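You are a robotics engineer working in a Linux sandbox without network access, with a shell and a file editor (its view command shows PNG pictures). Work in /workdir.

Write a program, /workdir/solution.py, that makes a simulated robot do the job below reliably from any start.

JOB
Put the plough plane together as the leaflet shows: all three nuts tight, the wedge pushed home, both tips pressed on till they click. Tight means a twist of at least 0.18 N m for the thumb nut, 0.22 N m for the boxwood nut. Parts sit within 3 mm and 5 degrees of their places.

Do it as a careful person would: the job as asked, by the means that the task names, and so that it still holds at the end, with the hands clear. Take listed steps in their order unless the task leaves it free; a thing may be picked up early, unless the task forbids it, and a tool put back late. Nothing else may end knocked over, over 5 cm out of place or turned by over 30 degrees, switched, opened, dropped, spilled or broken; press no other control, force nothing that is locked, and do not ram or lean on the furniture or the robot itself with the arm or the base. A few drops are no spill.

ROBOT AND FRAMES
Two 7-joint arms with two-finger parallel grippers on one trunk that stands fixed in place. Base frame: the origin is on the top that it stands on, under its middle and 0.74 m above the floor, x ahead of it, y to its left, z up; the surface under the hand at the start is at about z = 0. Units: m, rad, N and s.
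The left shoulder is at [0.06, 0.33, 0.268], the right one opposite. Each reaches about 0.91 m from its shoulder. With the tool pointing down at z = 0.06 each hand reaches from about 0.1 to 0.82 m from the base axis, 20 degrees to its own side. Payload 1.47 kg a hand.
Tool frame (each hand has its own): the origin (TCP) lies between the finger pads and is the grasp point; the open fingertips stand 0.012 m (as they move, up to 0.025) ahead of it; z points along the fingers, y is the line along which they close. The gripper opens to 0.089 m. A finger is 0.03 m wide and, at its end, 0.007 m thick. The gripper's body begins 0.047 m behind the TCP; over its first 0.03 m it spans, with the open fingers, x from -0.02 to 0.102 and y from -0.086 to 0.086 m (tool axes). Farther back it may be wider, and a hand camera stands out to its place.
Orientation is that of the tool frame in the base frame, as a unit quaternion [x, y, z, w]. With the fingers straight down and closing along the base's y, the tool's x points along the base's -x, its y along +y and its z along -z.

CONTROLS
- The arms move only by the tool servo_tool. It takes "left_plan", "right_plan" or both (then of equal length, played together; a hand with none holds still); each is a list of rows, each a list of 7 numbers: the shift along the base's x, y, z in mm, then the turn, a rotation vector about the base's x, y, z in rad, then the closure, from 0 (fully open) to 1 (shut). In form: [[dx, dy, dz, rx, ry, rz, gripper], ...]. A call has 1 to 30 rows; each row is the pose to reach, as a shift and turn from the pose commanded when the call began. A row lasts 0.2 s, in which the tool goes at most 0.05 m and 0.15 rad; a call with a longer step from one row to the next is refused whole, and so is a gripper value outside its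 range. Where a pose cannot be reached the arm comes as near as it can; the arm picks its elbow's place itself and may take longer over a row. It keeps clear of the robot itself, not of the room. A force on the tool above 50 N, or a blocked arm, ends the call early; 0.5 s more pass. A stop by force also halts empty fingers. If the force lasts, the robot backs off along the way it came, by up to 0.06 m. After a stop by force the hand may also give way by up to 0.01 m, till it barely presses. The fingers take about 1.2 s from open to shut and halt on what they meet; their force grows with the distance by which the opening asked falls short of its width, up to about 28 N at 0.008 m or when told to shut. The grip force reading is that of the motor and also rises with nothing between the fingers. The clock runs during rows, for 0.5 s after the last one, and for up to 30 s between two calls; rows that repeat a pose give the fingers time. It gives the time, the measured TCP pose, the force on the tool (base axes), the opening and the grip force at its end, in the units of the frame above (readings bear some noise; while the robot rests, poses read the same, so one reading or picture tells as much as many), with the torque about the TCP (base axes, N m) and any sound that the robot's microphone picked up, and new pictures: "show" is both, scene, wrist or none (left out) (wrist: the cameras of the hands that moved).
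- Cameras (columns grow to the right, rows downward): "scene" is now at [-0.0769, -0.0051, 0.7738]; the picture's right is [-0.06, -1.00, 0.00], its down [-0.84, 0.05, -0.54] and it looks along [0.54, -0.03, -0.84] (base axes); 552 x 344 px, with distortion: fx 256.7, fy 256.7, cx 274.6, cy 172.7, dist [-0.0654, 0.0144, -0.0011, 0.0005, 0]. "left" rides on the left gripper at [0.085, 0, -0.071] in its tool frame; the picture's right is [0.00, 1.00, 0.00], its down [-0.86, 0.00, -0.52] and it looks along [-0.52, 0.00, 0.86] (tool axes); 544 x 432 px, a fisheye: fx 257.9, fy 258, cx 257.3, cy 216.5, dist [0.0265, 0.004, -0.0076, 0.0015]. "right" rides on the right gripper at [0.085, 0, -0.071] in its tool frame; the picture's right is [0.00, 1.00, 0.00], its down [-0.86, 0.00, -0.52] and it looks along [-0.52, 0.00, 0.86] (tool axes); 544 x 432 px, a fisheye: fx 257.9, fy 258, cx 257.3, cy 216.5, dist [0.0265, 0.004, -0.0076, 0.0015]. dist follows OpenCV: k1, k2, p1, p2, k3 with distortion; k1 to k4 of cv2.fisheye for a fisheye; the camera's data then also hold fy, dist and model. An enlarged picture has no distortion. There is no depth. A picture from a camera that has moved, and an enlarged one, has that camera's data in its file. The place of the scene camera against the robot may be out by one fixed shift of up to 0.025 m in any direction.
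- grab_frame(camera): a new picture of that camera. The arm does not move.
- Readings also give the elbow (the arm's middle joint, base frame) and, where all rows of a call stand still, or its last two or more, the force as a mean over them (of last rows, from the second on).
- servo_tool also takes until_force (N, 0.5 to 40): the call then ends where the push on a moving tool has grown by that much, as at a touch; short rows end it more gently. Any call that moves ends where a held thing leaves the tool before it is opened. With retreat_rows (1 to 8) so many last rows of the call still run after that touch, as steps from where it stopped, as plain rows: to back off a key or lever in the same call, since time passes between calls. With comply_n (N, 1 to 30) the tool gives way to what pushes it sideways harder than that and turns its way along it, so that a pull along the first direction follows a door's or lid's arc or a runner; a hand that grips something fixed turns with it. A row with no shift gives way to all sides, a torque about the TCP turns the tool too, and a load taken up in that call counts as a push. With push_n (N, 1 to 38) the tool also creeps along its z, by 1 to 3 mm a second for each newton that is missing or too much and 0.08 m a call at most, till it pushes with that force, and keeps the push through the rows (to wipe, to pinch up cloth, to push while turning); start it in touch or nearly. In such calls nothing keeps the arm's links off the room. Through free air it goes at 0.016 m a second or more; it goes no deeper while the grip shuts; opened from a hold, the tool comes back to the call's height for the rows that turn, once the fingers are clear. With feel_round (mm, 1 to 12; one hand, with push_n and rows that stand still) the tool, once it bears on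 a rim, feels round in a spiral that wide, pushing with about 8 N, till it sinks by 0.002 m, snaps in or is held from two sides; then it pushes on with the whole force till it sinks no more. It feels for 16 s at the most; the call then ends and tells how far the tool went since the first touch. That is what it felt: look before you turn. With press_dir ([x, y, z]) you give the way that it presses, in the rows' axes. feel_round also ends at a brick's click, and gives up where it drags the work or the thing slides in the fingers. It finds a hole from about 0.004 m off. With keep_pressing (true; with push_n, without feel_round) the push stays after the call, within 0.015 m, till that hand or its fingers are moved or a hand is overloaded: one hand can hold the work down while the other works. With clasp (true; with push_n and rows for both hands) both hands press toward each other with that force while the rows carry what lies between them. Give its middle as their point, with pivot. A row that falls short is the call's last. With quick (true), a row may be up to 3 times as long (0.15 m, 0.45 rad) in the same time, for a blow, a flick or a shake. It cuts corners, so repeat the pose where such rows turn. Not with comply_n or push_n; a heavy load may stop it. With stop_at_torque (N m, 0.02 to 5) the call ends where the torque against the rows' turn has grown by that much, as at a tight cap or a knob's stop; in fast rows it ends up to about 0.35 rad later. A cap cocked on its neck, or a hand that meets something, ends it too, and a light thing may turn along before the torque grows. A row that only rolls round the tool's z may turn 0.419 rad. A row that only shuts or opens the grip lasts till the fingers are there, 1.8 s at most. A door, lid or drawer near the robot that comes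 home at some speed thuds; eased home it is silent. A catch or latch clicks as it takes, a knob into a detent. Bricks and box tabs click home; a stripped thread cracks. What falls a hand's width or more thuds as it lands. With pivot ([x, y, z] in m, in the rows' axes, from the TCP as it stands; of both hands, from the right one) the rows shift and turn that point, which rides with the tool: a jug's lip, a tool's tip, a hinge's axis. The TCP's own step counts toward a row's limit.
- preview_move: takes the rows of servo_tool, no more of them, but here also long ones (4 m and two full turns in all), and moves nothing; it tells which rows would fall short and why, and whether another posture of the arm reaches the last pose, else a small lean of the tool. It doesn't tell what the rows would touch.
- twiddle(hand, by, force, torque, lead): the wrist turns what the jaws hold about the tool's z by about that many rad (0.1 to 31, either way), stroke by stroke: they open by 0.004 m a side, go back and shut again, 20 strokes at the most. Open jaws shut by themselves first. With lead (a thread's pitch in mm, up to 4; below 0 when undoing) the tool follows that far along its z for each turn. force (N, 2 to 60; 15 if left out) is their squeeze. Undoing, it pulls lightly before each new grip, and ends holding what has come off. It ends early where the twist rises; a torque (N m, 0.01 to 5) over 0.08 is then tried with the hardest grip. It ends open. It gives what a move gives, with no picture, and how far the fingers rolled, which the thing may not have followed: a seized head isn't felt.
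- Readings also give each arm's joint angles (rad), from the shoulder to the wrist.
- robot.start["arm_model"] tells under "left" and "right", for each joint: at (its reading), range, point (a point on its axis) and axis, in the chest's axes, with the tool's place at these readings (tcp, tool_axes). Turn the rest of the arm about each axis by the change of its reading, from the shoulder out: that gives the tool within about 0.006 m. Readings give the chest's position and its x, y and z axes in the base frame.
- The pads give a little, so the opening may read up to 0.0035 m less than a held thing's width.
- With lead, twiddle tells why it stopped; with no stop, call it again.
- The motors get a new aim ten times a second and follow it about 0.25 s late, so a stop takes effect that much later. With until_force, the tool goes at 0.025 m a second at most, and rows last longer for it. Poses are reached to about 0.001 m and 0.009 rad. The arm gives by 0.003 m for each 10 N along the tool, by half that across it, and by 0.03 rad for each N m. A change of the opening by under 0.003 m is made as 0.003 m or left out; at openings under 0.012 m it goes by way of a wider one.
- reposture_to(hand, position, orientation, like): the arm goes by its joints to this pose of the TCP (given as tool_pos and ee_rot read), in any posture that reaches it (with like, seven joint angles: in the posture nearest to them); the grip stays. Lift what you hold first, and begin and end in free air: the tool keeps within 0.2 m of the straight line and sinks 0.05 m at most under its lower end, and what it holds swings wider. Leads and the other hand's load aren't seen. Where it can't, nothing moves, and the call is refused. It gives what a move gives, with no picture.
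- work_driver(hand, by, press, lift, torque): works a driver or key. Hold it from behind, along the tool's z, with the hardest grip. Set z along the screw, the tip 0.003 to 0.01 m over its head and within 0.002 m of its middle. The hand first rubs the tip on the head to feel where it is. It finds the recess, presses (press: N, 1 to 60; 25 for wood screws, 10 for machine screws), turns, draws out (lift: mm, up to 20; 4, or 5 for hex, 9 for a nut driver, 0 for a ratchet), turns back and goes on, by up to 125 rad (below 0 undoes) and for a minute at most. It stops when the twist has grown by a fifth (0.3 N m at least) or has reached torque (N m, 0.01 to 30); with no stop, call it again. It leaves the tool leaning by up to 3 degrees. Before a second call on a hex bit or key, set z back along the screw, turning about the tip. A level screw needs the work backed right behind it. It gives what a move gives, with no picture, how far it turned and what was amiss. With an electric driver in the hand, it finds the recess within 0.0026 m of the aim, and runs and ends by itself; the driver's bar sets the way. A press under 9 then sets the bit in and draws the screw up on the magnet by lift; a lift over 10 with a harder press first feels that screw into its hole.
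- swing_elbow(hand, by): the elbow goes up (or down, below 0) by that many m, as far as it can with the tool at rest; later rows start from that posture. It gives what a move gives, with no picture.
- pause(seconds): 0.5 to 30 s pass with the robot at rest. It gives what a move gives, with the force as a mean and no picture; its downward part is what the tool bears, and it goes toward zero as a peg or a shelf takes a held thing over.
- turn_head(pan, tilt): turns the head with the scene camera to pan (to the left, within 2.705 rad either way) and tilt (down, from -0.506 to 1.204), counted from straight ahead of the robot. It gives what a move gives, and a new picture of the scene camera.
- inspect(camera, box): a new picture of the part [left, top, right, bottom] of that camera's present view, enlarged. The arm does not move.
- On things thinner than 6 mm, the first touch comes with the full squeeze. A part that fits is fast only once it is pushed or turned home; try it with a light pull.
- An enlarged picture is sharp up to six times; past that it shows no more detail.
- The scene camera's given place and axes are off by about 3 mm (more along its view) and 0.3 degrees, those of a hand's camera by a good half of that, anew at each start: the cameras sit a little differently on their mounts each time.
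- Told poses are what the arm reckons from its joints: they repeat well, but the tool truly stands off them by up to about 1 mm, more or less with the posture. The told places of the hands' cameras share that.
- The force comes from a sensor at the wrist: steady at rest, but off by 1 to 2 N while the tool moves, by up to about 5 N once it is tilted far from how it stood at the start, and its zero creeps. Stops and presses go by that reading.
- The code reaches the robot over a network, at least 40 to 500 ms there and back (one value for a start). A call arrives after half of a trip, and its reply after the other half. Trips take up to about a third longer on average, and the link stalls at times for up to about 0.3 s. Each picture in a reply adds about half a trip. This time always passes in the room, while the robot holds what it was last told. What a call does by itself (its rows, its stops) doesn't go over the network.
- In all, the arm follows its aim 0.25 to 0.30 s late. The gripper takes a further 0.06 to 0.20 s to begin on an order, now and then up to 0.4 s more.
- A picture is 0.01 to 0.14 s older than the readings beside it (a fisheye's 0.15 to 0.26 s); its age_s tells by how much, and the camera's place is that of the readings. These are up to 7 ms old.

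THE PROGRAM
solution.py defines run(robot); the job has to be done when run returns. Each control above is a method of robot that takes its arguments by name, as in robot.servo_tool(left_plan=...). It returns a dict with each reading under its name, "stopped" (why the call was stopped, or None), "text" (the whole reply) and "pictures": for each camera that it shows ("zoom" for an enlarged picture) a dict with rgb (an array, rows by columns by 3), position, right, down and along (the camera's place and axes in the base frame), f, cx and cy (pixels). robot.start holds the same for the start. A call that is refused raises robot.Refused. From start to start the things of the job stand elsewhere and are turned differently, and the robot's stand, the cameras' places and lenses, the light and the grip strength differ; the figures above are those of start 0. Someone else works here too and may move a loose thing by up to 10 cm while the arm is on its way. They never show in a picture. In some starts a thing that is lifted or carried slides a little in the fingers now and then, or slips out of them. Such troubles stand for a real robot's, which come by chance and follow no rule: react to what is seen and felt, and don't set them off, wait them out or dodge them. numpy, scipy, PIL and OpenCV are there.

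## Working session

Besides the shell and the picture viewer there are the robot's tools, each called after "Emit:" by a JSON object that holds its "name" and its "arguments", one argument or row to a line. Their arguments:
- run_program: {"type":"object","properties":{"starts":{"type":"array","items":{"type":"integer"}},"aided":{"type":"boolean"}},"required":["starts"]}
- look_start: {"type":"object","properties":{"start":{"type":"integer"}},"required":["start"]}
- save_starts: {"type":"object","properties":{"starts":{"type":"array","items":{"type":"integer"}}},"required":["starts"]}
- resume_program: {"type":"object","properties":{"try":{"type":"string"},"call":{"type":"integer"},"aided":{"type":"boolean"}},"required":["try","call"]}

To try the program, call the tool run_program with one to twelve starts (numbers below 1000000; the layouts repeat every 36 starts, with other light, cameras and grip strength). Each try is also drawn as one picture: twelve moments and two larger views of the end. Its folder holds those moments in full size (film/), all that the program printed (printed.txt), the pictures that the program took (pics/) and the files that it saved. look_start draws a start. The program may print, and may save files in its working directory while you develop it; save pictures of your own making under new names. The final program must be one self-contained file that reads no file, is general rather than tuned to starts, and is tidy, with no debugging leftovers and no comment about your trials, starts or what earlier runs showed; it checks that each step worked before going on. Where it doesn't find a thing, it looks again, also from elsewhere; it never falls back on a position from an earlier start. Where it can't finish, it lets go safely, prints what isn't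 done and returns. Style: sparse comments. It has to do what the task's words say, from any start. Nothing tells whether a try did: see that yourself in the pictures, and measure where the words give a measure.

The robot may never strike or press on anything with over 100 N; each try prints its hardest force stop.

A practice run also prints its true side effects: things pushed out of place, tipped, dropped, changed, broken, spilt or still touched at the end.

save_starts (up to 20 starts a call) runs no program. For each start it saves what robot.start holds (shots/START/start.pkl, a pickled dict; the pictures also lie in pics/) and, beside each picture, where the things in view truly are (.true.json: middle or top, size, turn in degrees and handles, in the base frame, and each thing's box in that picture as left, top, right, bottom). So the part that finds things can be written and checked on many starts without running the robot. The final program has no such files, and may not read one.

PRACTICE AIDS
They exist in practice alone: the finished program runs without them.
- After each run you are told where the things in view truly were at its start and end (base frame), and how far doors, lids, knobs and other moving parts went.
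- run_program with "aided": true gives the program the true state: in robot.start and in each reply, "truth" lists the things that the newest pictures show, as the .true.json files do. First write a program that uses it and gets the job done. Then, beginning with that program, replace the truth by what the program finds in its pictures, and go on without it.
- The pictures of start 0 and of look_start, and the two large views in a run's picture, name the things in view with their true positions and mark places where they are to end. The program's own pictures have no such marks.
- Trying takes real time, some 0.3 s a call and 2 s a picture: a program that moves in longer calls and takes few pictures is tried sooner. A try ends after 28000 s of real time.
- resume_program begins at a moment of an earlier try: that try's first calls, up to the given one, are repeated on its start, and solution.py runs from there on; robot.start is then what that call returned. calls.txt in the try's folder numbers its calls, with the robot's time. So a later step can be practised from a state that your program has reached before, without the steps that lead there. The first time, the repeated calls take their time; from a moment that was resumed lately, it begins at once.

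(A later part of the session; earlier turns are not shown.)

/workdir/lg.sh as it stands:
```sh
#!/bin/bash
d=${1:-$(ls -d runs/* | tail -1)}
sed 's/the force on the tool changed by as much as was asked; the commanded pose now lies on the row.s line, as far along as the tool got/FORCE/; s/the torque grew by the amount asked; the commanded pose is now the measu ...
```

```bash
cd /workdir && cat dev/c_rig.py
```

```text
class Room:
    """What stands on and round the table."""

    def __init__(self):
        self.fence = self.rack = self.leaflet = None
        self.parts = []

    def shapes(self, *skip):
        fixed = [(FENCE, self.fence), (RACK, self.rack), (LEAFLET, self.leaflet), (MAST, Pose())]
        return [(shape, pose) for shape, pose in fixed if pose is not None and shape not in skip] + [
            (part.kind.shape, part.pose) for part in self.parts if part not in skip]

    def far_things(self, points):
        """Distance to the head's mast, the walls and the leaflet."""
        mast = [drum_distance(points, np.zeros(3), .053, .05), drum_distance(points, np.zeros(3), .046, .09),
                box_distance(points, Pose(), [-.13, -.027, .08], [.076, .027, .105])]
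        d = [np.min(mast, 0) + 0.006, rod_distance(points, [0, 0, .1], [-.17, 0, .75], .025), points[..., 0] + 0.28]
        if self.fence is not None:
            d.append(WALL - self.fence.inv()(points)[..., 1])
        if self.leaflet is not None:
            x, y, z = np.moveaxis(self.leaflet.inv()(points), -1, 0)
            slope = -y * np.cos(LEAFLET_LEAN) + z * np.sin(LEAFLET_LEAN)
            face = np.stack([np.abs(x) - .215, slope, z - .267], -1)
            d.append(norm(np.maximum(face, 0)) + np.minimum(face.max(-1), 0))
        return np.min(d, 0)

    def near_things(self, points, skip=None, table=True):
        """Distance to the table, the jig, the rack and the parts."""
        d = [points[..., 2] + (0 if table else 1)]
        if self.fence is not None:
            d += [box_distance(points, self.fence, low, high) for low, high in FENCE_BOXES]
            d += [drum_distance(points, self.fence([x, 0, 0]), .008, ARM_TOP) for x in (-ARM_X, ARM_X)]
        if self.rack is not None:
            d += [box_distance(points, self.rack, low, high) for low, high in RACK_BOXES]
            d += [drum_distance(points, self.rack(peg.p * [1, 1, 0]), .0073, .023) for peg in PEGS]
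        d += [part.distance(points) for part in self.parts if part is not skip and not part.held]
        return np.min(d, 0)


SWERVES = grid([0, -0.015, 0.015], [0, -0.015, 0.015], [0, -0.13, 0.13])


class Rig:
    """The robot, with moves that are checked against the room before they are made."""

    def __init__(self, robot):
        self.robot = robot
        self.state = dict(robot.start)
        chest = np.array(self.state["chest position"])
        self.arms = {h: Arm(self.state["arm_model"][h], chest, side) for h, side in zip(HANDS, (1, -1))}
        self.room = Room()
        self.aim = {h: self.reading(h) for h in HANDS}
        self.closure = {h: 0.0 for h in HANDS}
        self.load = {h: np.zeros((0, 4)) for h in HANDS}
        self.lens = {name: View(picture) for name, picture in self.state["pictures"].items()}
        self.lens_error = {name: np.zeros(3) for name in self.lens}
        self.least_width = {h: -1.0 for h in HANDS}
        self.clicked = False
        self.resting = {h: (arm.centres[:4], arm.radii[:4]) for h, arm in self.arms.items()}

    def call(self, name, **arguments):
        try:
            reply = getattr(self.robot, name)(**arguments)
        except self.robot.Refused as refusal:
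            raise Failed(f"{name} was refused: {refusal}")
        if "left_tool_pos" in reply:
            self.state = dict(reply)
        self.clicked |= "heard: snap" in reply["text"]
        debug_call(self, name, arguments, reply)  #DBG
        return reply

    def reading(self, h):
        return Pose(self.state[h + "_tool_pos"], Rotation.from_quat(self.state[h + "_ee_rot"]).as_matrix())

    def pose(self, h):
        """Where the tool was last sent, which is steadier than its reading."""
        return self.aim[h]

    def joints(self, h):
        return np.array(self.state[h + "_joint angles"])

    def width(self, h):
        return self.state[h + "_grip_width"]

    def force(self, h):
        return np.array(self.state[h + "_force"])

    def row(self, h, pose, width=None):
        if width is not None:
            self.closure[h] = float(np.clip(1 - width / OPEN, 0, 1))
        here = self.pose(h)
        return [*map(float, (pose.p - here.p) / MM), *map(float, rotvec(pose.m @ here.m.T)), self.closure[h]]

    def servo(self, h, rows, **options):
        here = self.pose(h)
        reply = self.call("servo_tool", **{h + "_plan": rows}, **options)
        way, reading = [here] + [here.turned(row[3:6]).shifted(np.array(row[:3]) * MM) for row in rows], self.reading(h)
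        self.aim[h] = reading if reply["stopped"] else way[-1]
        if "on the row" in str(reply["stopped"]):
            self.aim[h] = min((x for a, b in zip(way, way[1:]) for x in steps(a, b, 0.0002)), key=lambda x: norm(x.p - reading.p))
        off, angle = self.aim[h].gap(reading)
        if off > 0.015 or angle > 0.05:
            self.aim[h] = reading
        self.check_hold(h)
        return reply

    def check_hold(self, h):
        if self.width(h) < self.least_width[h]:
            raise Failed("the part slipped out of the fingers")

    def follow(self, h, poses, **options):
        while poses:
            here = self.pose(h)
            count = next((i for i, x in enumerate(poses[:30]) if here.gap(x)[1] > 2.8), 30)
            lead = steps(here, poses[0], 0.048, 0.145)
            batch, poses = (lead + poses[1:count])[:30], (lead + poses[1:count])[30:] + poses[count:]
            reply = self.servo(h, [self.row(h, x) for x in batch], **options)
            if reply["stopped"]:
                break
        return reply

    def move(self, h, goal, step=0.04, rest=0, **options):
        return self.follow(h, steps(self.pose(h), goal, step) + [goal] * rest, **options)

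    def shift(self, h, by, **options):
        return self.move(h, self.pose(h).shifted(by), **options)

    def grip(self, h, width):
        return self.servo(h, [self.row(h, self.pose(h), width)])

    def view(self, h, picture):
        """A hand camera's picture; its place also tells the tool's place better than the plain reading does."""
        view, tool = View(picture), self.reading(h)
        tool = self.aim[h] = tool.shifted(view.pose.p - tool(CAMERA.p))
        view.pose = view.pose.shifted(tool.m @ self.lens_error[h])
        view.blockers = [(hand_shape(self.width(h)), tool)]
        return view

    def zoom(self, camera, point, size):
        """An enlarged picture that takes in `size` round a point."""
        lens = self.lens[camera]
        lens.pose = self.pose(camera) * CAMERA if camera in HANDS else lens.told.shifted(self.lens_error[camera])
        frame = vec(*lens.rgb.shape[1::-1])
        half = np.minimum(size / 2 / lens.pixel(point), frame / 2)
        middle = np.clip(lens.project(point), half, frame - half)
        picture = self.call("inspect", camera=camera, box=[int(x) for x in (*(middle - half), *(middle + half))])["pictures"]["zoom"]
        debug_picture(self, camera, picture)  #DBG
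        if camera in HANDS:
            return self.view(camera, picture)
        view = View(picture)
        view.pose = view.pose.shifted(self.lens_error[camera])
        return view

    def turn_head(self, pan, tilt):
        self.lens["scene"] = View(self.call("turn_head", pan=pan, tilt=tilt)["pictures"]["scene"])

    def balls(self, hands=HANDS):
        """The arms and the sockets behind their feet, as far as they may hide something."""
        sockets = [[*self.arms[h].shoulder[:2] - [0.08, 0], 0.05, 0.07] for h in HANDS]
        return np.vstack([sockets, *(np.c_[self.body(h)] for h in hands)])

    def hand_points(self, h, p, m, width=None, laden=True):
        balls = hand_balls(self.width(h) if width is None else width)
        balls = np.vstack([balls, self.load[h]]) if laden else balls
        return np.einsum("nab,kb->nka", m, balls[:, :3]) + p[:, None], balls[:, 3]

    def body(self, h):
        here = self.pose(h)
        points, radii = self.hand_points(h, *stacked([here]))
        return np.vstack([self.arms[h].balls(self.joints(h))[0], points[0]]), np.r_[self.arms[h].radii, radii]

    def clearance(self, h, q, width=None, other=True):
        """Least room to spare for each posture, leaving out the small things that the fingers work among.

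        The other arm counts as it stands or, without `other`, as it will when it is parked.
        """
        arm = self.arms[h]
        links = arm.balls(q)
        hand, radii = self.hand_points(h, *arm.forward(q), width)
        points, radii = np.concatenate([links[:, 4:], hand], 1), np.r_[arm.radii[4:], radii]
        room = [(self.room.far_things(points) - radii).min(1),
                (self.room.near_things(links[:, 7:]) - arm.radii[7:]).min(1)]
        outer = 12
        own = norm(points[:, outer:, None] - links[:, None, :7]) - radii[outer:, None] - arm.radii[:7]
        room.append(own.min((1, 2)))
        centres, sizes = self.body(opposite(h)) if other else self.resting[opposite(h)]
        big = sizes > 0.007
        room.append((norm(points[:, :, None] - centres[big]) - radii[:, None] - sizes[big]).min((1, 2)) - 0.01)
        return np.min(room, 0)

    def way_clearance(self, h, p, m):
        points, radii = self.hand_points(h, p, m)
        return (self.room.near_things(points) - radii).min(1)

    def hand_clearance(self, h, p, m, width, skip=None):
        """Room to spare between the bare hand and what stands on the table, which itself may be grazed."""
        points, radii = self.hand_points(h, p, m, width, False)
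        spare = (self.room.near_things(points, skip, False) - radii).min(1)
        return np.where((points[..., 2] - radii).min(1) > -0.0015, spare, -1.0)

    def trace(self, h, q, poses):
        """The postures that the servo would pass through, or None if it would fall short."""
        arm, out = self.arms[h], []
        for x in poses:
            new, miss = arm.solve(q, x.p, x.m[None], steps=5)
            if miss[0] > 1e-3 or not arm.within(new)[0] or np.abs(new - q).max() > 0.6:
                return None
            q = new
            out.append(new[0])
        return np.array(out)

    def safe(self, h, q, margin=0.012):
        if q is None:
            return False
        now = self.clearance(h, self.joints(h))[0]
        return self.clearance(h, q).min() >= min(margin, now - 0.006)

    def climb(self, h, pose, q):
        """For each of some heights, the steps that get hand and load there; they swerve where the arm is cramped."""
        arm, path, out = self.arms[h], [], {}
        points, radii = self.hand_points(h, *stacked([pose]))
        bottom = (points[0, :, 2] - radii).min()
        for height in (.05, .14, .22, .3):
            while bottom < height - 0.005:
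                for swerves in (SWERVES[:1], SWERVES):
                    options = [pose.shifted([x, y, 0.02]).turned(UP * turn) for x, y, turn in swerves]
                    postures, miss = arm.solve(np.tile(q, (len(options), 1)), *stacked(options), steps=5)
                    cost = (6 * np.maximum(0, 0.028 - self.clearance(h, postures)) + 0.3 * np.maximum(0, 0.75 - postures[:, 3])
                            + 20 * miss + norm(swerves * [1, 1, 0.1]))
                    if cost[0] < 0.012:
                        break
                    for share in (0.5, 1):
                        cost[1:] += self.way_clearance(h, *stacked([pose.toward(x, share) for x in options]))[1:] < 0.002
                pose, q, bottom = options[np.argmin(cost)], postures[np.argmin(cost)], bottom + 0.02
                path.append(pose)
            out[height] = list(path) or [pose]
        return out

    def plan(self, h, goal, then=()):
        """Legs that lead clear of everything to the goal, in a posture that also allows the poses in `then`."""
        arm, here, q0 = self.arms[h], self.pose(h), self.joints(h)
        sequel = [x for a, b in zip([goal, *then], then) for x in steps(a, b, 0.03, 0.3)]
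        if here.gap(goal)[0] < 0.09 and here.gap(goal)[1] < 0.5 and norm((goal.p - here.p)[:2]) < 0.015:
            path = steps(here, goal)
            if self.safe(h, self.trace(h, q0, path + sequel)):
                return [("servo", path)]
        starts = {}
        for height, rise in self.climb(h, here, q0).items():
            first = self.trace(h, q0, rise)
            if self.safe(h, first):
                starts[height] = rise[-1], hastened(here, rise), first[-1]
        ends = {height: (rise[-1], hastened(rise[-1], rise[-2::-1] + [goal]))
                for height, rise in self.climb(h, goal, arm.postures([goal])[0][0]).items()}
        pairs = sorted(((a, b) for a in starts for b in ends), key=lambda pair: sum(pair) + 0.1 * abs(pair[0] - pair[1]))
        for by_joints in (False, True):
            for a, b in pairs:
                (start, rise, q), (end, fall) = starts[a], ends[b]
                for swivel in (0.0, 0.45, -0.45, 0.9) if by_joints else (0.0,):
                    q1, sound = arm.postures([end], swivel)
                    if not sound[0]:
                        continue
                    sweep = np.linspace(q, q1[0], 60)
                    p, m = arm.forward(sweep)
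                    t = np.linspace(0, 1, len(p))[:, None]
                    line = start.p + t * (end.p - start.p)
                    if by_joints:
                        if (self.way_clearance(h, p, m).min() > 0.04 and norm(p - line).max() < 0.19 and self.safe(h, sweep, 0.015)
                                and self.safe(h, self.trace(h, q1, fall + sequel))):
                            return [("servo", rise), ("joints", end, q1[0]), ("servo", fall)]
                        continue
                    for track in (line, p + (1 - t) * (start.p - p[0])):
                        track[:, 2] = np.maximum(track[:, 2], line[:, 2])
                        if self.way_clearance(h, track, m).min() < 0.012:
                            continue
                        path = rise + thinned([Pose(*x) for x in zip(track, m)]) + fall
                        trace = self.trace(h, q0, path + sequel)
                        if self.safe(h, trace) and abs(trace[len(path) - 1, 2]) < 0.9:
                            return [("servo", path)]
        return None

    def travel(self, h, goal, then=(), legs=None):
        for attempt in range(3):
            legs = legs if legs and not attempt else self.plan(h, goal, then)
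            if legs is None:
                raise Awkward(f"the {h} arm has no clear way")
            for kind, *leg in legs:
                if kind == "joints":
                    reply = self.call("reposture_to", hand=h, position=leg[0].p.tolist(), like=leg[1].tolist(),
                                      orientation=Rotation.from_matrix(leg[0].m).as_quat().tolist())
                    self.aim[h] = self.reading(h)
                    self.check_hold(h)
                elif len(legs) == 1 or self.pose(h).gap(leg[0][-1])[0] > 0.003:
                    reply = self.follow(h, leg[0])
                else:
                    continue
                if reply["stopped"]:
                    break
            off, angle = self.reading(h).gap(goal)
            if off < 0.004 and angle < 0.03:
                return
        raise Failed(f"the {h} hand did not arrive")


def opposite(h):
    return HANDS[h == "left"]


def steps(a, b, step=0.045, turn=0.135):
    off, angle = a.gap(b)
    n = int(np.ceil(max(off / step, angle / turn, 1e-6)))
    return [a.toward(b, i / n) for i in range(1, n + 1)]


def hastened(start, poses):
    """The same path, with short steps in one straight line joined in pairs."""
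    out = [start]
    for x, after in zip(poses, poses[1:]):
        if max(out[-1].toward(after, 0.5).gap(x)) > 1e-5 or out[-1].gap(after)[0] > 0.045 or out[-1].gap(after)[1] > 0.14:
            out.append(x)
    return out[1:] + poses[-1:]


def thinned(poses):
    """The same path in even steps that each fit one row."""
    cost = np.cumsum([0] + [max(np.array(a.gap(b)) / (0.044, 0.132)) + 1e-9 for a, b in zip(poses, poses[1:])])
    marks = np.interp(np.linspace(0, cost[-1], int(cost[-1]) + 2)[1:], cost, np.arange(len(poses)))
    return [poses[min(int(t), len(poses) - 2)].toward(poses[min(int(t), len(poses) - 2) + 1], t - min(int(t), len(poses) - 2))
            for t in marks]
```

```bash
cd /workdir && cat lg2.sh; cat /tmp/x.py; ls runs | tail -20; grep -n "twiddle" -A3 runs/031_start132/log.txt | head -80
```

```text
#!/bin/bash
# compact log: lg2.sh run [from-call] [lines]
./lg.sh $1 | awk -v n=${2:-0} '/^  #/{c=substr($1,2)+0} c>=n' | sed 's/ r[0-9]* servo//; s/ T\[[^]]*\]//; s/stopped in row \([0-9]*\) ([a-z]* hand)/st\1/; s/until_force/uf/; s/ g[0-9.]*//; s/^  #/#/; s/  */ /g' | cut -c1-${C:-170} | head -${3:-40}

def run(robot):
    job=Job(robot); rig=job.rig; h='right'
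    rig.closure[h]=1-rig.width(h)/OPEN
    for c in ('scene','right','left'): rig.lens[c]=View(rig.call('grab_frame',camera=c)['pictures'][c]); rig.lens_error[c]=np.zeros(3)
    def T(): return np.array(rig.state[h+'_ft_torque'])
    def see():
        rig.zoom(h,rig.pose(h)([0,0,.02]),.08); log('TRUTH',[(t['name'][:7],t['centre'],t['yaw'],t['tilt'],t['foot_top_z']) for t in rig.truth if t['name'] in('thumb nut','depth stop')])
    see()
    rig.move(h,Pose(vec(.3745,.1898,.1135),rig.pose(h).m))
    for w in (0.0218,0):
        rig.grip(h,w); see()
        for i in range(3):
            rig.move(h,rig.pose(h).turned(-UP*0.14),rest=1); log('  T',T()); see()
        rig.grip(h,0.032); rig.move(h,rig.pose(h).turned(UP*0.42)); see()
028_start89
028_start96
029_start107
029_start108
029_start81
029_start89
030_start107
030_start108
030_start81
030_start89
031_start110
031_start116
031_start117
031_start118
031_start125
031_start132
031_start137
031_start143
032_start132
033_start132
```

```bash
cd /workdir && cat dev/e_parts.py; cat dev/dbg.py
```

```text
# ---------------------------------------------------------------- the parts, measured in mm

WALL = 0.456
LEAFLET_LEAN = np.radians(30)
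ARM_X = 0.060
ARM_TOP = 0.113
COLLAR_SEAT = 0.038
STOCK_SEAT = COLLAR_SEAT + 0.012
STOCK_TOP = STOCK_SEAT + 0.030
TIP_SEAT = 0.105
FENCE_BOXES = [([-.123, -.037, 0], [.123, .077, .020]), ([-.1, -.016, 0], [.1, .059, .038])]
RACK_BOXES = [([-.03, -.03, 0], [.14, .03, .008]), ([.105, -.026, 0], [.115, .026, .017])]
PEGS = [Pose([x, 0, 0.017]) for x in (0, 0.055)]
POST = [(7.95, 38), (7.95, 79.5), (7.6, 80), (7.6, 100), (7.95, 101.1), (5.95, 105.1), (4.45, 105.1), (4.45, 113), (0, 113)]


def fence_shape():
    s = Shape().box(-122.4, 122.4, -36.1, 76.4, 0, 19.3).box(-100, 100, 13.8, 58.2, 19.3, 27.7)
    s.box(-100, 100, 40.3, 58.2, 27.7, 32.3, foot=False)
    for x in (-60, 60):
        s.box(x - 15.8, x + 15.8, -15.6, 15.8, 19.3, 38).lathe(POST, x, faint=(2, 3), n=20)
    return s.done()


def rack_shape():
    s = Shape().box(-30, 140, -30, 30, 0, 8).box(105, 115, -26, 26, 8, 17)
    for x in (0, 55):
        s.lathe([(7.25, 8), (7.25, 23), (0, 23)], x, n=20)
    return s.done()


def leaflet_shape():
    s, top = Shape(), 265
    corners = [(-210, 0, 0), (210, 0, 0), (210, top * np.tan(LEAFLET_LEAN), top), (-210, top * np.tan(LEAFLET_LEAN), top)]
    s.face(*corners)
    return s.mark(corners, [0, -np.cos(LEAFLET_LEAN), np.sin(LEAFLET_LEAN)]).done()


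def stock_shape():
    s = Shape().box(-7.5, 7.5, -22, 22, 0, 27)
    s.prism([(-100, 22), (-100, -11), (-89, -22), (-7.5, -22), (-7.5, 22)], 0, 30)
    s.prism([(7.5, 22), (7.5, -22), (89, -22), (100, -11), (100, 22)], 0, 30)
    s.box(-98, -18, 22, 36, 13.5, 16.5).box(2, 98, 22, 36, 13.5, 16.5)
    s.bore(-60, 2, 30, 8.4).bore(60, 2, 30, 8.4).lathe([(3, 27), (3, 39.2), (2.2, 40), (0, 40)], 0, -2, n=16)
    s.mark([(18, -22, 9), (40, -22, 9), (40, -22, 21), (18, -22, 21)], [0, -1, 0])
    return s.prism([(40, -22), (49.5, -32), (51.5, -30), (44, -22)], 10, 20).done()


def wedge_shape():
    head = [(36.8 + 10.3 * np.cos(a), 10.3 * np.sin(a)) for a in np.radians(np.arange(-150, 151, 30))]
    return Shape().prism([(-47, -4.68), (20.6, -9.1), (20.6, -6.2), *head, (20.6, 6.2), (20.6, 9.1), (-47, 4.68)], 0, 11).done()


def hand_shape(width):
    s, half, tip = Shape(), width / 2 / MM, finger_reach(width) / MM
    for side in (1, -1):
        for x, y0, y1, z0, z1 in ((15.3, -0.3, 7.3, tip - 38, tip + .3), (9.5, 7, 14, tip - 38, tip - 13), (17, 3, 32, -60, tip - 37)):
            s.box(-x, x, *sorted([side * (half + y0), side * (half + y1)]), z0, z1)
    return s.box(-31, 31, -50, 50, -100, -47).done()


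def fingertip_shape(width):
    """The lines along which the hand's own camera sees the fingertips end."""
    s, half, tip = Shape().box(0, 1, 0, 1, -90, -89), width / 2 / MM, finger_reach(width) / MM
    s.edges = []
    for side in (1, -1):
        for ends in (((-12, 0, -.3), (12, 0, -.3)), ((-15, 0, 3), (-15, 0, 28)), ((15, 2.5, .3), (15, 6, .3)), ((15, 7.1, 1.5), (15, 7.1, 10))):
            s.edge(*[(x + 0.7, side * (half + y), tip - z - 2.2) for x, y, z in ends], [1, 0, -1], [1, 0, -1])
    return s.done()


def ring(profile, faint=()):
    return Shape().lathe(profile + profile[:1] * (profile[0][0] > 0), faint=faint).done()


class Kind:
    """A kind of part: its shape, its bulk as boxes or a drum, and its grips.

    A grip is the point between the pads, the way the camera then faces (None: any), the width and the
    height of the fingertips, all in the part's own frame.
    """

    def __init__(self, name, colour, shape, grips, boxes=(), rough=()):
        self.name, self.shape, self.colour = name, shape, colour
        self.grips, self.rough = ([(vec(x, y, 0) * MM, yaw, width * MM, low * MM) for x, y, yaw, width, low in rows]
                                  for rows in (grips, rough))
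        self.boxes = [(vec(*box[::2]) * MM, vec(*box[1::2]) * MM) for box in boxes]
        self.corners = corners = np.unique(shape.faces.reshape(-1, 3), axis=0)
        self.round = not boxes
        self.height = corners[:, 2].max()
        self.middle = (corners.min(0) + corners.max(0)) / 2
        self.radius = norm((corners - self.middle)[:, :2]).max()

    def distance(self, pose, points):
        if self.round:
            local = pose.inv()(points) - self.middle
            d = np.stack([norm(local[..., :2]) - self.radius, np.abs(local[..., 2]) - self.height / 2], -1)
            return norm(np.maximum(d, 0)) + np.minimum(d.max(-1), 0)
        return np.min([box_distance(points, pose, low, high) for low, high in self.boxes], 0)

    def balls(self):
        if self.round:
            return np.array([[*self.middle, self.radius]])
        out = []
        for low, high in self.boxes:
            size = np.sort(high - low)[1]
            spots = [np.linspace(a + min(size, b - a) / 2, b - min(size, b - a) / 2, int(np.ceil((b - a) / size - 1e-6)))
                     for a, b in zip(low, high)]
            out += [[*p, size / 2] for p in grid(*spots)]
        return np.array(out)


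QUARTER = np.pi / 2
COLLAR = Kind("spacer collar", "red", ring([(8.3, 0), (18.6, 0), (18.6, 11.3), (18.0, 12), (8.3, 12)]), [(0, 0, None, 37.2, 4.5)])
STOCK = Kind("stock", "red", stock_shape(), [(0, 0, 0, 44, 19), (0, 0, np.pi, 44, 19)],
             [(-100, 100, -22, 22, 0, 30), (-98, 98, 22, 36, 13, 17), (38, 52, -32, -22, 10, 20), (-3, 3, -5, 1, 30, 40)],
             [(0, -2, None, 6, 31.5)])
STOP = Kind("depth stop", "brass", Shape().box(-6.8, 6.8, -17.7, 26, 0, 5.7).box(-21.7, 21.7, 26, 30.6, 0, 18).bore(0, 0, 5.7, 3.75).done(),
            [(0, 28.3, -QUARTER, 43.4, 5.5), (0, 28.3, 0, 4.6, 8), (0, 28.3, np.pi, 4.6, 8), (0, 28.3, QUARTER, 43.4, 5.5)],
            [(-7, 7, -18, 26, 0, 6), (-22, 22, 26, 31, 0, 18)],
            [(0, 28.3, side + turn, width, 12.5) for side in (0, np.pi) for turn, width in ((0, 4.6), (QUARTER, 43.4))]
            + [(0, y, side, 13.6, 1.5) for y in (6, -8) for side in (QUARTER, -QUARTER)])
THUMB = Kind("thumb nut", "brass", ring([(3.3, 0), (7, 0), (7, 5), (12.95, 5), (12.95, 15), (3.3, 15)]), [(0, 0, None, 25.8, 6)])
WASHER = Kind("brass washer", "brass", ring([(8.5, 0), (17.85, 0), (17.85, 4), (8.5, 4)]), [(0, 0, None, 35.6, -3)])
NUT = Kind("boxwood nut", "yellow", ring([(8.26, 0), (19.6, 0), (19.6, 2.5), (18.8, 4), (19.8, 10), (18.5, 14), (12, 16), (8.26, 16)], (4, 6)),
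           [(0, 0, None, 39.4, 3)])
WEDGE = Kind("wedge", "dark", wedge_shape(), [(28, 0, np.pi, 20.6, 1.5), (28, 0, 0, 20.6, 1.5)], [(-47, -10, -7, 7, 0, 11), (-10, 47, -10, 10, 0, 11)],
             [(x, 0, side + skew, width + 36 * abs(skew), 1.5) for skew in (0, .45, -.45) for x, width in ((0, 16), (-30, 12)) for side in (0, np.pi)])
TIP = Kind("arm tip", "white", ring([(0, 0), (7.64, 0), (7.64, 10.65), (5.92, 14.7), (0, 16.8)], (2,)), [(0, 0, None, 15.4, 3)])
FENCE, RACK, LEAFLET = fence_shape(), rack_shape(), leaflet_shape()
POST_SHAPE = Shape().lathe(POST, faint=(2, 3)).done()
STUD = Shape().lathe([(3, 0), (3, 6.5), (2.2, 7.3), (0, 7.3)], n=16).done()
MAST = Shape().lathe([(53, 0), (53, 46), (0, 46)], n=12).box(-125, 75, -26, 26, 81, 104).done()


class Part:
    def __init__(self, kind, pose):
        self.kind, self.pose = kind, pose
        self.held = self.fitted = False

    def distance(self, points):
        return self.kind.distance(self.pose, points)

    @property
    def middle(self):
        return self.pose(self.kind.middle)

    @property
    def corners(self):
        return self.pose(self.kind.corners)

import pickle as _pk, time as _tm, os as _os, json as _js
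from PIL import Image as _Im
np.set_printoptions(precision=2, suppress=True, linewidth=200, floatmode='fixed')
_LOG=open('log.txt','w')
_SEEN=[]; _N=[0]; _T0=_tm.time()
def log(*a):
    print(*[round(x,2) if isinstance(x,float) else x for x in a],file=_LOG); _LOG.flush()
_SKIP=('left_','right_','chest','head pan','time_s','left joints allow','right joints allow')
def debug_call(rig,name,args,reply):
    _N[0]+=1; rig.truth=reply.get('truth') or getattr(rig,'truth',[])
    if _N[0]==1: _SEEN.extend((t['name'],vec(*t['centre'])) for t in rig.robot.start.get('truth') or [])
    for t in reply.get('truth') or []:
        c=vec(*t['centre'])
        if not any(n==t['name'] and norm(c-p)<.004 for n,p in _SEEN):
            _SEEN.append((t['name'],c))
            if c[2]<.03 or t['tilt']>10: log('    TRUTH new',t['name'],c/MM,'yaw',t['yaw'],'tilt',t['tilt'])
    if name=='inspect': return
    h=args.get('hand') or args.get('camera') or ('left' if 'left_plan' in args else 'right')
    a={k:(len(v) if k.endswith('plan') else np.round(v,3).tolist() if isinstance(v,list) else v) for k,v in args.items() if k not in('hand','orientation','position')}
    extra=[l for l in reply['text'].split('\n') if not l.startswith(_SKIP)]
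    s=''
    if h in HANDS and h+'_tool_pos' in reply:
        s=f"p{reply[h+'_tool_pos']} F{reply[h+'_force']} T{reply[h+'_ft_torque']} w{reply[h+'_grip_width']} g{reply[h+'_finger_force']}"
    log(f"  #{_N[0]} t{reply.get('time_s')} r{_tm.time()-_T0:.0f} {name[:5]} {' '.join(f'{k}={v}' for k,v in a.items())} {s}".replace(', ',','),*extra)
def keep(name,obj):
    _pk.dump(obj,open(name+'.pkl','wb'))
def show(name,rgb):
    _Im.fromarray(rgb).save(name+'.png')
def debug_picture(rig,camera,picture):
    d=dict(picture); d['camera']=camera; d['truth']=getattr(rig,'truth',[])
    if camera in HANDS:
        x=rig.reading(camera); d['tool']=(x.p,x.m,rig.width(camera)); d['lens_error']=rig.lens_error[camera]
    r=rig.room; d['parts']=[(p.kind.name,p.pose.p,p.pose.m,p.held,p.fitted) for p in r.parts]
    d['room']=[None if x is None else (x.p,x.m) for x in (r.fence,r.rack,r.leaflet)]
    d['rgb']=cv2.imencode('.png',d['rgb'])[1]
    keep(f'v{_N[0]:03d}',d)
def overlay(v,name,items):
    im=v.rgb.copy()
    for sh,po,*rest in items:
        o=Outline(v,sh,po,0.001,*rest)
        if len(o.uv)==0: continue
        for p,s in zip(o.uv,o.support()): cv2.circle(im,tuple(np.int32(p*16)),14,(0,255,0) if s else (255,0,0),-1,cv2.LINE_AA,4)
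    _Im.fromarray(im).save(f'o{_N[0]:03d}_{name}.jpg',quality=90)
def note(*a): pass
def where():
    import traceback,sys
    return [f'{f.name}:{f.lineno}' for f in traceback.extract_tb(sys.exc_info()[2])][1:]
def truth_note(rig,kind,pose):
    T=[t for t in getattr(rig,'truth',[]) if kind.name in t['name']]
    if not T: return ''
    t=min(T,key=lambda t:norm(vec(*t['centre'])-pose(kind.middle)))
    return f"[{kind.name[:5]} truth-seen {pose.m.T@(vec(*t['centre'])-pose(kind.middle))/MM if not kind.round else (vec(*t['centre'])-pose(kind.middle))/MM} tilt {t['tilt']}]"
_K={k.name:k for k in (COLLAR,STOCK,STOP,THUMB,WASHER,NUT,WEDGE,TIP)}
_RES=[None]
if RESUME: Job.find_fence=lambda s:None; _search=Job.search; Job.search=lambda s,*a,**k:_search(s,*a,**k) if a or k else None
def checkpoint(job,i):
    rig,room=job.rig,job.room; P=lambda x:None if x is None else (x.p,x.m); Q=lambda x:None if x is None else Pose(*x)
    if RESUME and _RES[0] is None:
        d=_pk.load(open(RESUME,'rb')); _RES[0]=d['i']; _N[0]=d['n']
        room.parts=[]
        for n,p,m,f in d['parts']: room.parts.append(Part(_K[n],Pose(p,m))); room.parts[-1].fitted=f
        room.fence,room.rack,room.leaflet=[Q(x) for x in d['room']]
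        for s,(k,pl) in zip(job.seats,d['seats']): s.part=None if k is None else room.parts[k]; s.place=Q(pl)
        job.parked,job.calibrated,rig.lens_error,rig.closure,job.hand,rig.resting=d['misc']
        rig.lens={}
        for n,(shape,p,m,f,c,model,dist) in d['lens'].items():
            rig.lens[n]=View(dict(rgb=np.zeros(shape,np.uint8),position=p,right=m[:,0],down=m[:,1],along=m[:,2],f=f[0],fy=f[1],cx=c[0],cy=c[1],model=model,dist=dist))
    if _RES[0] is not None and i<_RES[0]: return True
    if ONLY and i not in ONLY: return True
    if STOP_AT is not None and i>STOP_AT: return True
    keep(f'ck{i}',dict(i=i,n=_N[0],parts=[(p.kind.name,p.pose.p,p.pose.m,p.fitted) for p in room.parts],room=[P(x) for x in (room.fence,room.rack,room.leaflet)],
        seats=[(None if s.part is None else room.parts.index(s.part),P(s.place)) for s in job.seats],lens={n:(v.rgb.shape,v.told.p,v.told.m,v.f,v.centre,v.model,v.dist) for n,v in rig.lens.items()},misc=(job.parked,job.calibrated,rig.lens_error,rig.closure,job.hand,rig.resting)))
    log('checkpoint',i,'after call',_N[0])
    if STOP_AT is not None and i>=STOP_AT: return True
    return False
def dump(job,name,**more):
    rig,r=job.rig,job.room
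    keep(f'{name}{_N[0]}',dict(state={k:v for k,v in rig.state.items() if k!='pictures'},parts=[(p.kind.name,p.pose.p,p.pose.m,p.held,p.fitted) for p in r.parts],
        room=[None if x is None else (x.p,x.m) for x in (r.fence,r.rack,r.leaflet)],load=rig.load,**more))
```

```bash
cd /workdir && C=260 ./lg2.sh runs/031_start132 92 50; echo; for r in runs/031_start1{18,37,17,25,16,43}; do echo $r; grep -h "twidd" $r/log.txt | sed 's/.* twidd//' | cut -c1-330; done
```

```text
#92 t193.9 right=12 stop_at_torque=0.08 p[0.3739,0.1896,0.1164] F[2.8,1.0,0.0] w0.0255
#93 t197.5 right=14 p[0.3735,0.1895,0.1171] F[0.2,0.1,-0.1] w0.0323
#94 t201.3 right=12 stop_at_torque=0.08 p[0.3737,0.1895,0.1163] F[1.3,-0.7,0.2] w0.0258
#95 t205.2 right=14 p[0.3737,0.1898,0.1161] F[0.1,0.3,0.0] w0.0319
#96 t209.4 right=12 stop_at_torque=0.08 p[0.3739,0.19,0.1154] F[2.0,2.2,0.0] w0.0255
#97 t213.0 right=14 p[0.3731,0.1899,0.1157] F[0.3,0.2,0.1] w0.0319
#98 t217.0 right=12 stop_at_torque=0.08 p[0.3739,0.1897,0.115] F[2.7,-1.0,0.0] w0.0258
#99 t220.6 right=14 p[0.3735,0.1898,0.1144] F[0.2,0.2,-0.1] w0.0323
#100 t224.4 right=12 stop_at_torque=0.08 p[0.3738,0.1903,0.1136] F[2.6,1.9,-0.2] w0.0255
#101 t228.0 right=14 p[0.373,0.1896,0.1142] F[0.2,0.2,-0.1] w0.0319
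#102 t232.2 right=12 stop_at_torque=0.08 p[0.374,0.1897,0.1139] F[1.1,-1.3,0.7] w0.0255
#103 t235.9 right=14 p[0.3729,0.1896,0.1125] F[0.3,0.4,0.1] w0.0319
#104 t240.1 right=12 stop_at_torque=0.08 p[0.3738,0.1895,0.1122] F[2.9,-0.5,-0.1] w0.0258
#105 t243.7 right=14 p[0.3737,0.1897,0.1124] F[0.4,0.4,-0.2] w0.0323
#106 t245.4 right=12 stop_at_torque=0.08 p[0.374,0.1901,0.1122] F[1.4,-0.3,0.1] w0.0255 st4: TORQUE
#107 t247.2 right=4 p[0.3714,0.1904,0.1136] F[0.6,0.6,0.1] w0.0319
#108 t257.7 r665 twidd by=3 lead=1.0 torque=0.25 p[0.3762,0.1884,0.1132] F[0.3,0.2,-0.2] w0.0384 fingers rolled: 3.002 strokes: 2
#109 t275.9 r717 twidd by=3 lead=1.0 torque=0.25 p[0.3755,0.1892,0.1128] F[-1.6,1.5,-0.3] w0.0384 fingers rolled: 3.002 strokes: 3
#110 t313.9 r851 twidd by=3 lead=1.0 torque=0.25 p[0.3745,0.1879,0.1119] F[0.1,0.5,0.1] w0.0258 fingers rolled: 2.67 strokes: 5 stopped: the arm has no room for the strokes
#111 t339.0 r955 twidd by=3 lead=1.0 torque=0.25 p[0.3734,0.1863,0.1123] F[0.6,0.4,0.0] w0.0255 fingers rolled: 0.052 strokes: 3 stopped: the arm has no room for the strokes
#112 t340.3 right=1 p[0.3731,0.186,0.1519] F[0.4,0.1,0.1] w0.0323
target [ 1.83 -0.34 0.00] 0.42 0.54
 z-free [-0.53 -0.65 1.31] 0.75
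 stud [0.00 0.00 0.00] 0.0
gap thumb nut [-0.05 0.50 0.55] 0.66 [thumb truth-seen [ 0.54 -0.51 0.15] tilt 0] [stock truth-seen [-0.09 1.30 0.85] tilt 0]
FAILED the thumb nut is not tight on its seat ['tighten:1844']
#114 t341.9 right=1 p[0.3751,0.1896,0.1522] F[0.9,0.6,0.1] w0.0323
#115 t345.8 right=16 p[0.375,0.1898,0.1132] F[0.5,0.4,0.0] w0.0323
#116 t347.3 right=12 stop_at_torque=0.08 p[0.3745,0.19,0.1132] F[-0.3,0.4,0.3] w0.0255 st3: TORQUE
#117 t348.9 right=4 p[0.3751,0.1896,0.1132] F[0.6,0.6,0.1] w0.0319
#118 t359.3 r1007 twidd by=3 lead=1.0 torque=0.25 p[0.3747,0.1893,0.1117] F[0.3,0.0,0.0] w0.0388 fingers rolled: 3.002 strokes: 2
#119 t388.3 r1093 twidd by=3 lead=1.0 torque=0.25 p[0.3753,0.1899,0.1117] F[-0.3,0.2,-0.1] w0.0388 fingers rolled: 3.002 strokes: 4
#120 t424.0 r1175 twidd by=3 lead=1.0 torque=0.25 p[0.3748,0.1902,0.1094] F[0.3,-0.1,0.0] w0.0597 fingers rolled: 3.002 strokes: 3
#121 t458.6 r1281 twidd by=3 lead=1.0 torque=0.25 p[0.3727,0.195,0.109] F[-2.2,1.7,-1.1] w0.0585 fingers rolled: 3.002 strokes: 3
#122 t460.2 right=1 p[0.3755,0.194,0.1481] F[0.6,0.1,0.0] w0.0589
target [1.47 0.93 0.00] -0.04 0.69
 z-free [ 0.04 -0.25 0.47] 0.66
 stud [0.00 0.00 0.00] 0.0
gap thumb nut [ 0.01 -0.00 0.31] 0.63 [thumb truth-seen [ 0.46 -0.75 0.39] tilt 0] [stock truth-seen [0.20 0.92 0.85] tilt 0]
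FAILED the thumb nut is not tight on its seat ['tighten:1844']
#124 t462.3 right=1 p[0.3768,0.1908,0.1497] F[0.5,0.2,0.2] w0.0589
#125 t466.3 right=14 p[0.3767,0.1906,0.1158] F[0.5,0.1,0.3] w0.0315
#126 t467.6 right=12 stop_at_torque=0.08 p[0.3767,0.1902,0.1141] F[0.5,-0.6,-0.2] w0.0258 st3: TORQUE
#127 t469.6 right=4 p[0.3755,0.1911,0.1132] F[0.3,0.1,0.2] w0.0319
#128 t479.3 r1331 twidd by=3 lead=1.0 torque=0.25 p[0.3742,0.1903,0.1125] F[0.6,0.2,0.0] w0.0388 fingers rolled: 3.002 strokes: 2
#129 t498.1 r1387 twidd by=3 lead=1.0 torque=0.25 p[0.3751,0.1895,0.1123] F[-0.3,0.5,0.0] w0.0384 fingers rolled: 3.002 strokes: 3
#130 t522.1 r1457 twidd by=3 lead=1.0 torque=0.25 p[0.3756,0.1898,0.1119] F[0.5,0.0,0.1] w0.0384 fingers rolled: 3.002 strokes: 3
#131 t547.6 r1536 twidd by=3 lead=1.0 torque=0.25 p[0.3742,0.19,0.1116] F[0.5,0.1,0.3] w0.0384 fingers rolled: 3.002 strokes: 3
#132 t548.6 right=2 p[0.3744,0.1899,0.1517] F[0.5,0.0,0.0] w0.0384
target [-1.60 -2.51 -0.00] -0.03 0.54

runs/031_start118
 by=3 lead=1.0 torque=0.25 p[0.5005,-0.0306,0.1135] F[-0.1,0.4,0.2] T[-0.06,-0.01,0.01] w0.0387 g0.0 fingers rolled: 0.175 strokes: 2 stopped: the twist at the wrist rose to the torque asked for
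 by=3 lead=1.7999999999999998 torque=0.3 p[0.5615,-0.0353,0.111] F[-0.2,0.7,0.0] T[-0.1,-0.02,0.01] w0.0593 g0.0 fingers rolled: 0.349 strokes: 2 stopped: the twist at the wrist rose to the torque asked for
 by=3 lead=1.7999999999999998 torque=0.3 p[0.4399,-0.0349,0.1105] F[-0.2,0.5,0.0] T[-0.08,-0.02,0.02] w0.0593 g0.0 fingers rolled: 0.349 strokes: 2 stopped: the twist at the wrist rose to the torque asked for
runs/031_start137
 by=3 lead=1.0 torque=0.25 p[0.5016,-0.0295,0.1143] F[0.1,0.4,-0.1] T[-0.06,0.02,0.0] w0.0385 g0.1 fingers rolled: 0.192 strokes: 2 stopped: the twist at the wrist rose to the torque asked for
 by=3 lead=1.7999999999999998 torque=0.3 p[0.5606,-0.0336,0.1107] F[-0.1,0.2,-0.4] T[-0.04,-0.03,-0.01] w0.0596 g0.1 fingers rolled: 0.175 strokes: 2 stopped: the twist at the wrist rose to the torque asked for
 by=3 lead=1.7999999999999998 torque=0.3 p[0.4397,-0.0336,0.1114] F[0.2,0.3,-0.5] T[-0.05,0.03,-0.01] w0.0592 g0.0 fingers rolled: 0.175 strokes: 2 stopped: the twist at the wrist rose to the torque asked for
runs/031_start117
 by=3 lead=1.0 torque=0.25 p[0.5002,-0.029,0.1149] F[0.2,0.0,-0.1] T[-0.01,0.04,0.0] w0.0385 g0.1 fingers rolled: 0.175 strokes: 2 stopped: the twist at the wrist rose to the torque asked for
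 by=3 lead=1.7999999999999998 torque=0.3 p[0.5594,-0.0339,0.1096] F[0.2,-0.2,0.3] T[0.02,0.03,0.01] w0.0593 g0.1 fingers rolled: 0.349 strokes: 2 stopped: the twist at the wrist rose to the torque asked for
 by=3 lead=1.7999999999999998 torque=0.3 p[0.4394,-0.0337,0.1101] F[0.3,-0.2,0.3] T[0.03,0.04,0.0] w0.0585 g0.1 fingers rolled: 0.175 strokes: 2 stopped: the twist at the wrist rose to the torque asked for
runs/031_start125
 by=3 lead=1.0 torque=0.25 p[0.4987,0.0313,0.1144] F[-0.3,-1.3,0.3] T[-0.08,0.0,0.03] w0.038 g0.0 fingers rolled: 2.461 strokes: 3 stopped: the twist at the wrist rose to the torque asked for
 by=3 lead=1.7999999999999998 torque=0.3 p[0.4398,0.0356,0.1103] F[-0.3,-0.6,0.5] T[0.09,-0.06,0.01] w0.0585 g0.0 fingers rolled: 0.175 strokes: 2 stopped: the twist at the wrist rose to the torque asked for
 by=3 lead=1.7999999999999998 torque=0.3 p[0.5598,0.0339,0.1106] F[-0.7,0.3,0.0] T[-0.04,-0.12,0.01] w0.0592 g0.0 fingers rolled: 0.192 strokes: 2 stopped: the twist at the wrist rose to the torque asked for
runs/031_start116
 by=3 lead=1.0 torque=0.25 p[0.5001,0.0334,0.1123] F[0.1,-0.4,0.0] T[0.07,0.02,0.0] w0.0389 g0.1 fingers rolled: 0.279 strokes: 2 stopped: the twist at the wrist rose to the torque asked for
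 by=3 lead=1.7999999999999998 torque=0.3 p[0.4405,0.0341,0.1108] F[-0.3,-0.2,-0.1] T[0.03,-0.06,0.01] w0.0596 g0.0 fingers rolled: 0.175 strokes: 2 stopped: the twist at the wrist rose to the torque asked for
 by=3 lead=1.7999999999999998 torque=0.3 p[0.5587,0.0361,0.111] F[0.2,-0.5,0.3] T[0.07,0.06,0.0] w0.058 g0.1 fingers rolled: 0.175 strokes: 2 stopped: the twist at the wrist rose to the torque asked for
runs/031_start143
 by=3 lead=1.0 torque=0.25 p[0.499,0.0325,0.1146] F[0.2,0.0,0.3] T[0.0,0.04,-0.01] w0.0385 g0.0 fingers rolled: 0.192 strokes: 2 stopped: the twist at the wrist rose to the torque asked for
 by=3 lead=1.7999999999999998 torque=0.3 p[0.4384,0.0362,0.1114] F[0.0,0.0,0.4] T[0.0,0.01,0.01] w0.058 g0.1 fingers rolled: 0.175 strokes: 2 stopped: the twist at the wrist rose to the torque asked for
 by=3 lead=1.7999999999999998 torque=0.3 p[0.559,0.036,0.1109] F[0.7,-0.5,0.5] T[0.06,0.12,0.01] w0.0583 g0.1 fingers rolled: 0.175 strokes: 2 stopped: the twist at the wrist rose to the torque asked for
```

```bash
cd /workdir && for r in runs/031_start1{32,18,37,17,25,16,43,10}; do echo $r; grep -h "stop_at_torque=0.08" $r/log.txt | sed 's/.*stop_at_torque=0.08//' | awk '{print $3,$4,$5,$9,$10,$11,$12,$13}' | tr '\n' ';' | cut -c1-900; echo; grep -o " g[0-9.]*" $r/log.txt | sort -t g -k2 -n | tail -1; done; cat runs/033_start132/log.txt | cut -c1-250
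```

```text
runs/031_start132
T[-0.06,0.01,-0.02] w0.0258 g10.4     ;T[-0.05,-0.02,0.02] w0.0255 g10.6     ;T[-0.05,0.02,0.01] w0.0258 g10.2     ;T[-0.04,0.05,0.02] w0.0255 g9.7     ;T[-0.09,-0.01,0.0] w0.0258 g10.7     ;T[-0.02,0.07,0.03] w0.0255 g10.3     ;T[-0.09,0.01,-0.03] w0.0255 g9.8     ;T[-0.11,0.04,0.0] w0.0258 g10.9     ;T[-0.04,0.02,0.01] w0.0255 g10.9 4 (right hand): the torque;T[-0.08,0.06,-0.02] w0.0255 g10.1 3 (right hand): the torque;T[-0.03,0.05,0.01] w0.0258 g10.6 3 (right hand): the torque;T[0.03,0.01,0.01] w0.0255 g11.1 3 (right hand): the torque;T[0.02,0.06,-0.04] w0.0258 g11.1 3 (right hand): the torque;T[0.0,0.06,0.02] w0.0255 g10.2 3 (right hand): the torque;

 g22.6
runs/031_start118
T[-0.14,-0.04,0.03] w0.026 g10.3     ;T[-0.09,0.04,0.04] w0.0255 g10.7     ;T[-0.12,0.02,0.01] w0.026 g10.6     ;T[-0.04,0.07,0.01] w0.026 g10.2     ;T[0.01,0.02,0.0] w0.0255 g10.2     ;T[-0.02,0.04,0.0] w0.026 g10.6     ;T[-0.06,0.0,0.04] w0.026 g10.2     ;T[-0.05,0.02,0.01] w0.0255 g11.1     ;T[-0.1,0.03,-0.01] w0.0255 g11.0 3 (left hand): the torque;

 g28.4
runs/031_start137
T[-0.12,0.02,-0.03] w0.0255 g13.5     ;T[0.0,0.0,-0.01] w0.0259 g12.6     ;T[-0.06,0.0,-0.02] w0.0255 g13.3     ;T[-0.06,-0.01,0.02] w0.0255 g13.3     ;T[-0.05,0.03,-0.02] w0.0259 g13.0     ;T[-0.1,-0.01,-0.02] w0.0255 g10.5     ;T[-0.1,-0.02,-0.02] w0.0259 g13.6     ;T[-0.08,0.0,-0.01] w0.0259 g14.0     ;T[-0.07,-0.01,-0.05] w0.0255 g11.2 3 (left hand): the torque;

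 g28.5
runs/031_start117
T[-0.01,0.09,0.0] w0.026 g13.3     ;T[0.04,0.0,0.0] w0.026 g14.1     ;T[0.04,0.06,0.03] w0.0255 g12.7     ;T[0.03,0.08,0.02] w0.026 g12.5     ;T[0.13,0.11,0.02] w0.026 g13.2     ;T[-0.01,0.08,0.03] w0.0255 g12.5     ;T[0.0,0.06,-0.01] w0.026 g13.1     ;T[0.0,0.06,0.02] w0.026 g13.0     ;T[0.0,0.05,-0.03] w0.0255 g13.1 3 (left hand): the torque;

 g28.5
runs/031_start125
T[-0.1,0.01,0.04] w0.0255 g10.8     ;T[-0.11,-0.01,0.03] w0.026 g13.6     ;T[-0.08,-0.02,0.03] w0.0255 g13.3     ;T[-0.12,-0.02,0.02] w0.026 g10.4     ;T[-0.14,0.04,0.02] w0.026 g13.6     ;T[-0.12,-0.03,0.02] w0.0255 g13.8     ;T[-0.11,-0.03,0.01] w0.026 g12.8     ;T[-0.06,0.01,0.03] w0.026 g12.8 9 (left hand): the torque;

 g28.6
runs/031_start116
T[0.02,0.0,-0.01] w0.026 g10.3     ;T[0.1,0.08,-0.03] w0.026 g13.7     ;T[0.06,0.05,0.02] w0.0256 g10.4     ;T[0.07,0.01,-0.02] w0.026 g11.2     ;T[0.08,0.03,0.02] w0.026 g13.6     ;T[0.07,-0.03,-0.03] w0.0256 g10.7     ;T[0.08,0.05,0.02] w0.026 g10.5     ;T[0.06,0.03,0.04] w0.026 g13.0     ;T[0.05,-0.01,-0.1] w0.0256 g11.0 3 (left hand): the torque;

 g28.8
runs/031_start143
T[0.01,-0.03,0.01] w0.0256 g12.9     ;T[-0.03,0.02,-0.01] w0.0259 g12.5     ;T[-0.03,0.06,0.01] w0.0259 g12.6     ;T[0.01,0.01,0.02] w0.0256 g13.4     ;T[0.0,0.01,-0.02] w0.0259 g13.4     ;T[-0.01,0.01,-0.03] w0.0259 g12.7     ;T[0.0,0.02,-0.02] w0.0256 g12.7     ;T[0.01,0.0,0.06] w0.0259 g12.9     ;T[0.01,0.03,-0.04] w0.0256 g15.0 4 (left hand): the torque;

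 g28.5
runs/031_start110

 g28.4
  #1 tNone r3 grab_ camera=scene  taken
  #2 tNone r5 grab_ camera=right  taken
  #3 tNone r8 grab_ camera=left  taken
TRUTH [('depth s', [0.379, 0.185, 0.086], -134.0, 0, [0.077, 0.095]), ('thumb n', [0.375, 0.19, 0.09], -85.0, 0, [0.083, 0.098])]
  #5 t248.5 r11 servo right_plan=1 p[0.3761,0.1897,0.1137] F[0.4,0.4,-0.2] T[-0.07,0.07,0.0] w0.0319 g0.0
  #6 t249.8 r14 servo right_plan=1 p[0.3759,0.1895,0.1123] F[0.8,1.0,-0.1] T[-0.05,0.06,0.01] w0.0258 g10.1
TRUTH [('depth s', [0.38, 0.186, 0.086], -135.0, 0, [0.077, 0.095]), ('thumb n', [0.375, 0.19, 0.09], -85.0, 0, [0.083, 0.098])]
  #8 t251.1 r21 servo right_plan=3 p[0.3756,0.1894,0.1126] F[-0.3,-0.4,-0.2] T[-0.04,0.05,0.02] w0.0255 g9.5
  T [-0.04  0.05  0.02]
TRUTH [('depth s', [0.38, 0.186, 0.086], -135.0, 0, [0.077, 0.095]), ('thumb n', [0.375, 0.19, 0.09], -86.0, 0, [0.083, 0.098])]
  #10 t252.4 r29 servo right_plan=3 p[0.3761,0.1887,0.1126] F[0.6,-0.8,-0.2] T[-0.06,0.09,0.05] w0.0255 g10.8
  T [-0.06  0.09  0.05]
TRUTH [('depth s', [0.38, 0.186, 0.086], -135.0, 0, [0.077, 0.095]), ('thumb n', [0.375, 0.19, 0.09], -88.0, 0, [0.083, 0.098])]
  #12 t253.8 r36 servo right_plan=3 p[0.3748,0.1899,0.1125] F[0.1,1.3,-0.3] T[-0.05,0.09,0.03] w0.0258 g10.8
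  T [-0.05  0.09  0.03]
TRUTH [('depth s', [0.38, 0.186, 0.086], -135.0, 0, [0.077, 0.095]), ('thumb n', [0.375, 0.19, 0.09], -88.0, 0, [0.083, 0.098])]
  #14 t254.9 r42 servo right_plan=1 p[0.3753,0.1889,0.1125] F[0.4,0.5,-0.1] T[-0.07,0.07,0.0] w0.0319 g0.1
  #15 t256.3 r44 servo right_plan=4 p[0.3758,0.1887,0.1124] F[0.3,0.3,0.0] T[-0.04,0.05,-0.01] w0.0319 g0.1
TRUTH [('depth s', [0.38, 0.186, 0.086], -135.0, 0, [0.077, 0.095]), ('thumb n', [0.375, 0.19, 0.09], -88.0, 0, [0.083, 0.098])]
  #17 t257.7 r49 servo right_plan=1 p[0.3756,0.1892,0.1125] F[0.1,0.2,0.1] T[-0.02,0.02,0.0] w0.0258 g22.1
TRUTH [('depth s', [0.379, 0.185, 0.086], -135.0, 0, [0.077, 0.095]), ('thumb n', [0.375, 0.19, 0.09], -88.0, 0, [0.083, 0.098])]
  #19 t259.1 r57 servo right_plan=3 p[0.3756,0.1891,0.1125] F[0.5,0.1,-0.1] T[-0.07,0.08,0.03] w0.0255 g22.5
  T [-0.07  0.08  0.03]
TRUTH [('depth s', [0.379, 0.185, 0.086], -135.0, 0, [0.077, 0.095]), ('thumb n', [0.375, 0.19, 0.09], -89.0, 0, [0.083, 0.098])]
  #21 t260.4 r64 servo right_plan=3 p[0.3752,0.1892,0.1124] F[0.7,-0.3,-0.1] T[-0.02,0.07,0.08] w0.0255 g21.4
  T [-0.02  0.07  0.08]
TRUTH [('depth s', [0.379, 0.185, 0.086], -135.0, 0, [0.077, 0.095]), ('thumb n', [0.375, 0.19, 0.09], -91.0, 0, [0.083, 0.098])]
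  #23 t261.7 r72 servo right_plan=3 p[0.3754,0.1891,0.1124] F[-1.5,-1.5,0.7] T[-0.06,0.11,0.14] w0.0255 g21.8
  T [-0.06  0.11  0.14]
TRUTH [('depth s', [0.379, 0.186, 0.086], -135.0, 0, [0.077, 0.095]), ('thumb n', [0.375, 0.19, 0.09], -95.0, 0, [0.083, 0.098])]
  #25 t262.9 r77 servo right_plan=1 p[0.3755,0.1892,0.1124] F[0.4,0.4,-0.1] T[-0.07,0.06,0.0] w0.0315 g0.0
  #26 t264.3 r80 servo right_plan=4 p[0.3753,0.189,0.1136] F[0.2,0.1,-0.1] T[-0.02,0.03,0.01] w0.0315 g0.0
TRUTH [('depth s', [0.379, 0.186, 0.086], -135.0, 0, [0.077, 0.095]), ('thumb n', [0.375, 0.19, 0.09], -95.0, 0, [0.083, 0.098])]
```

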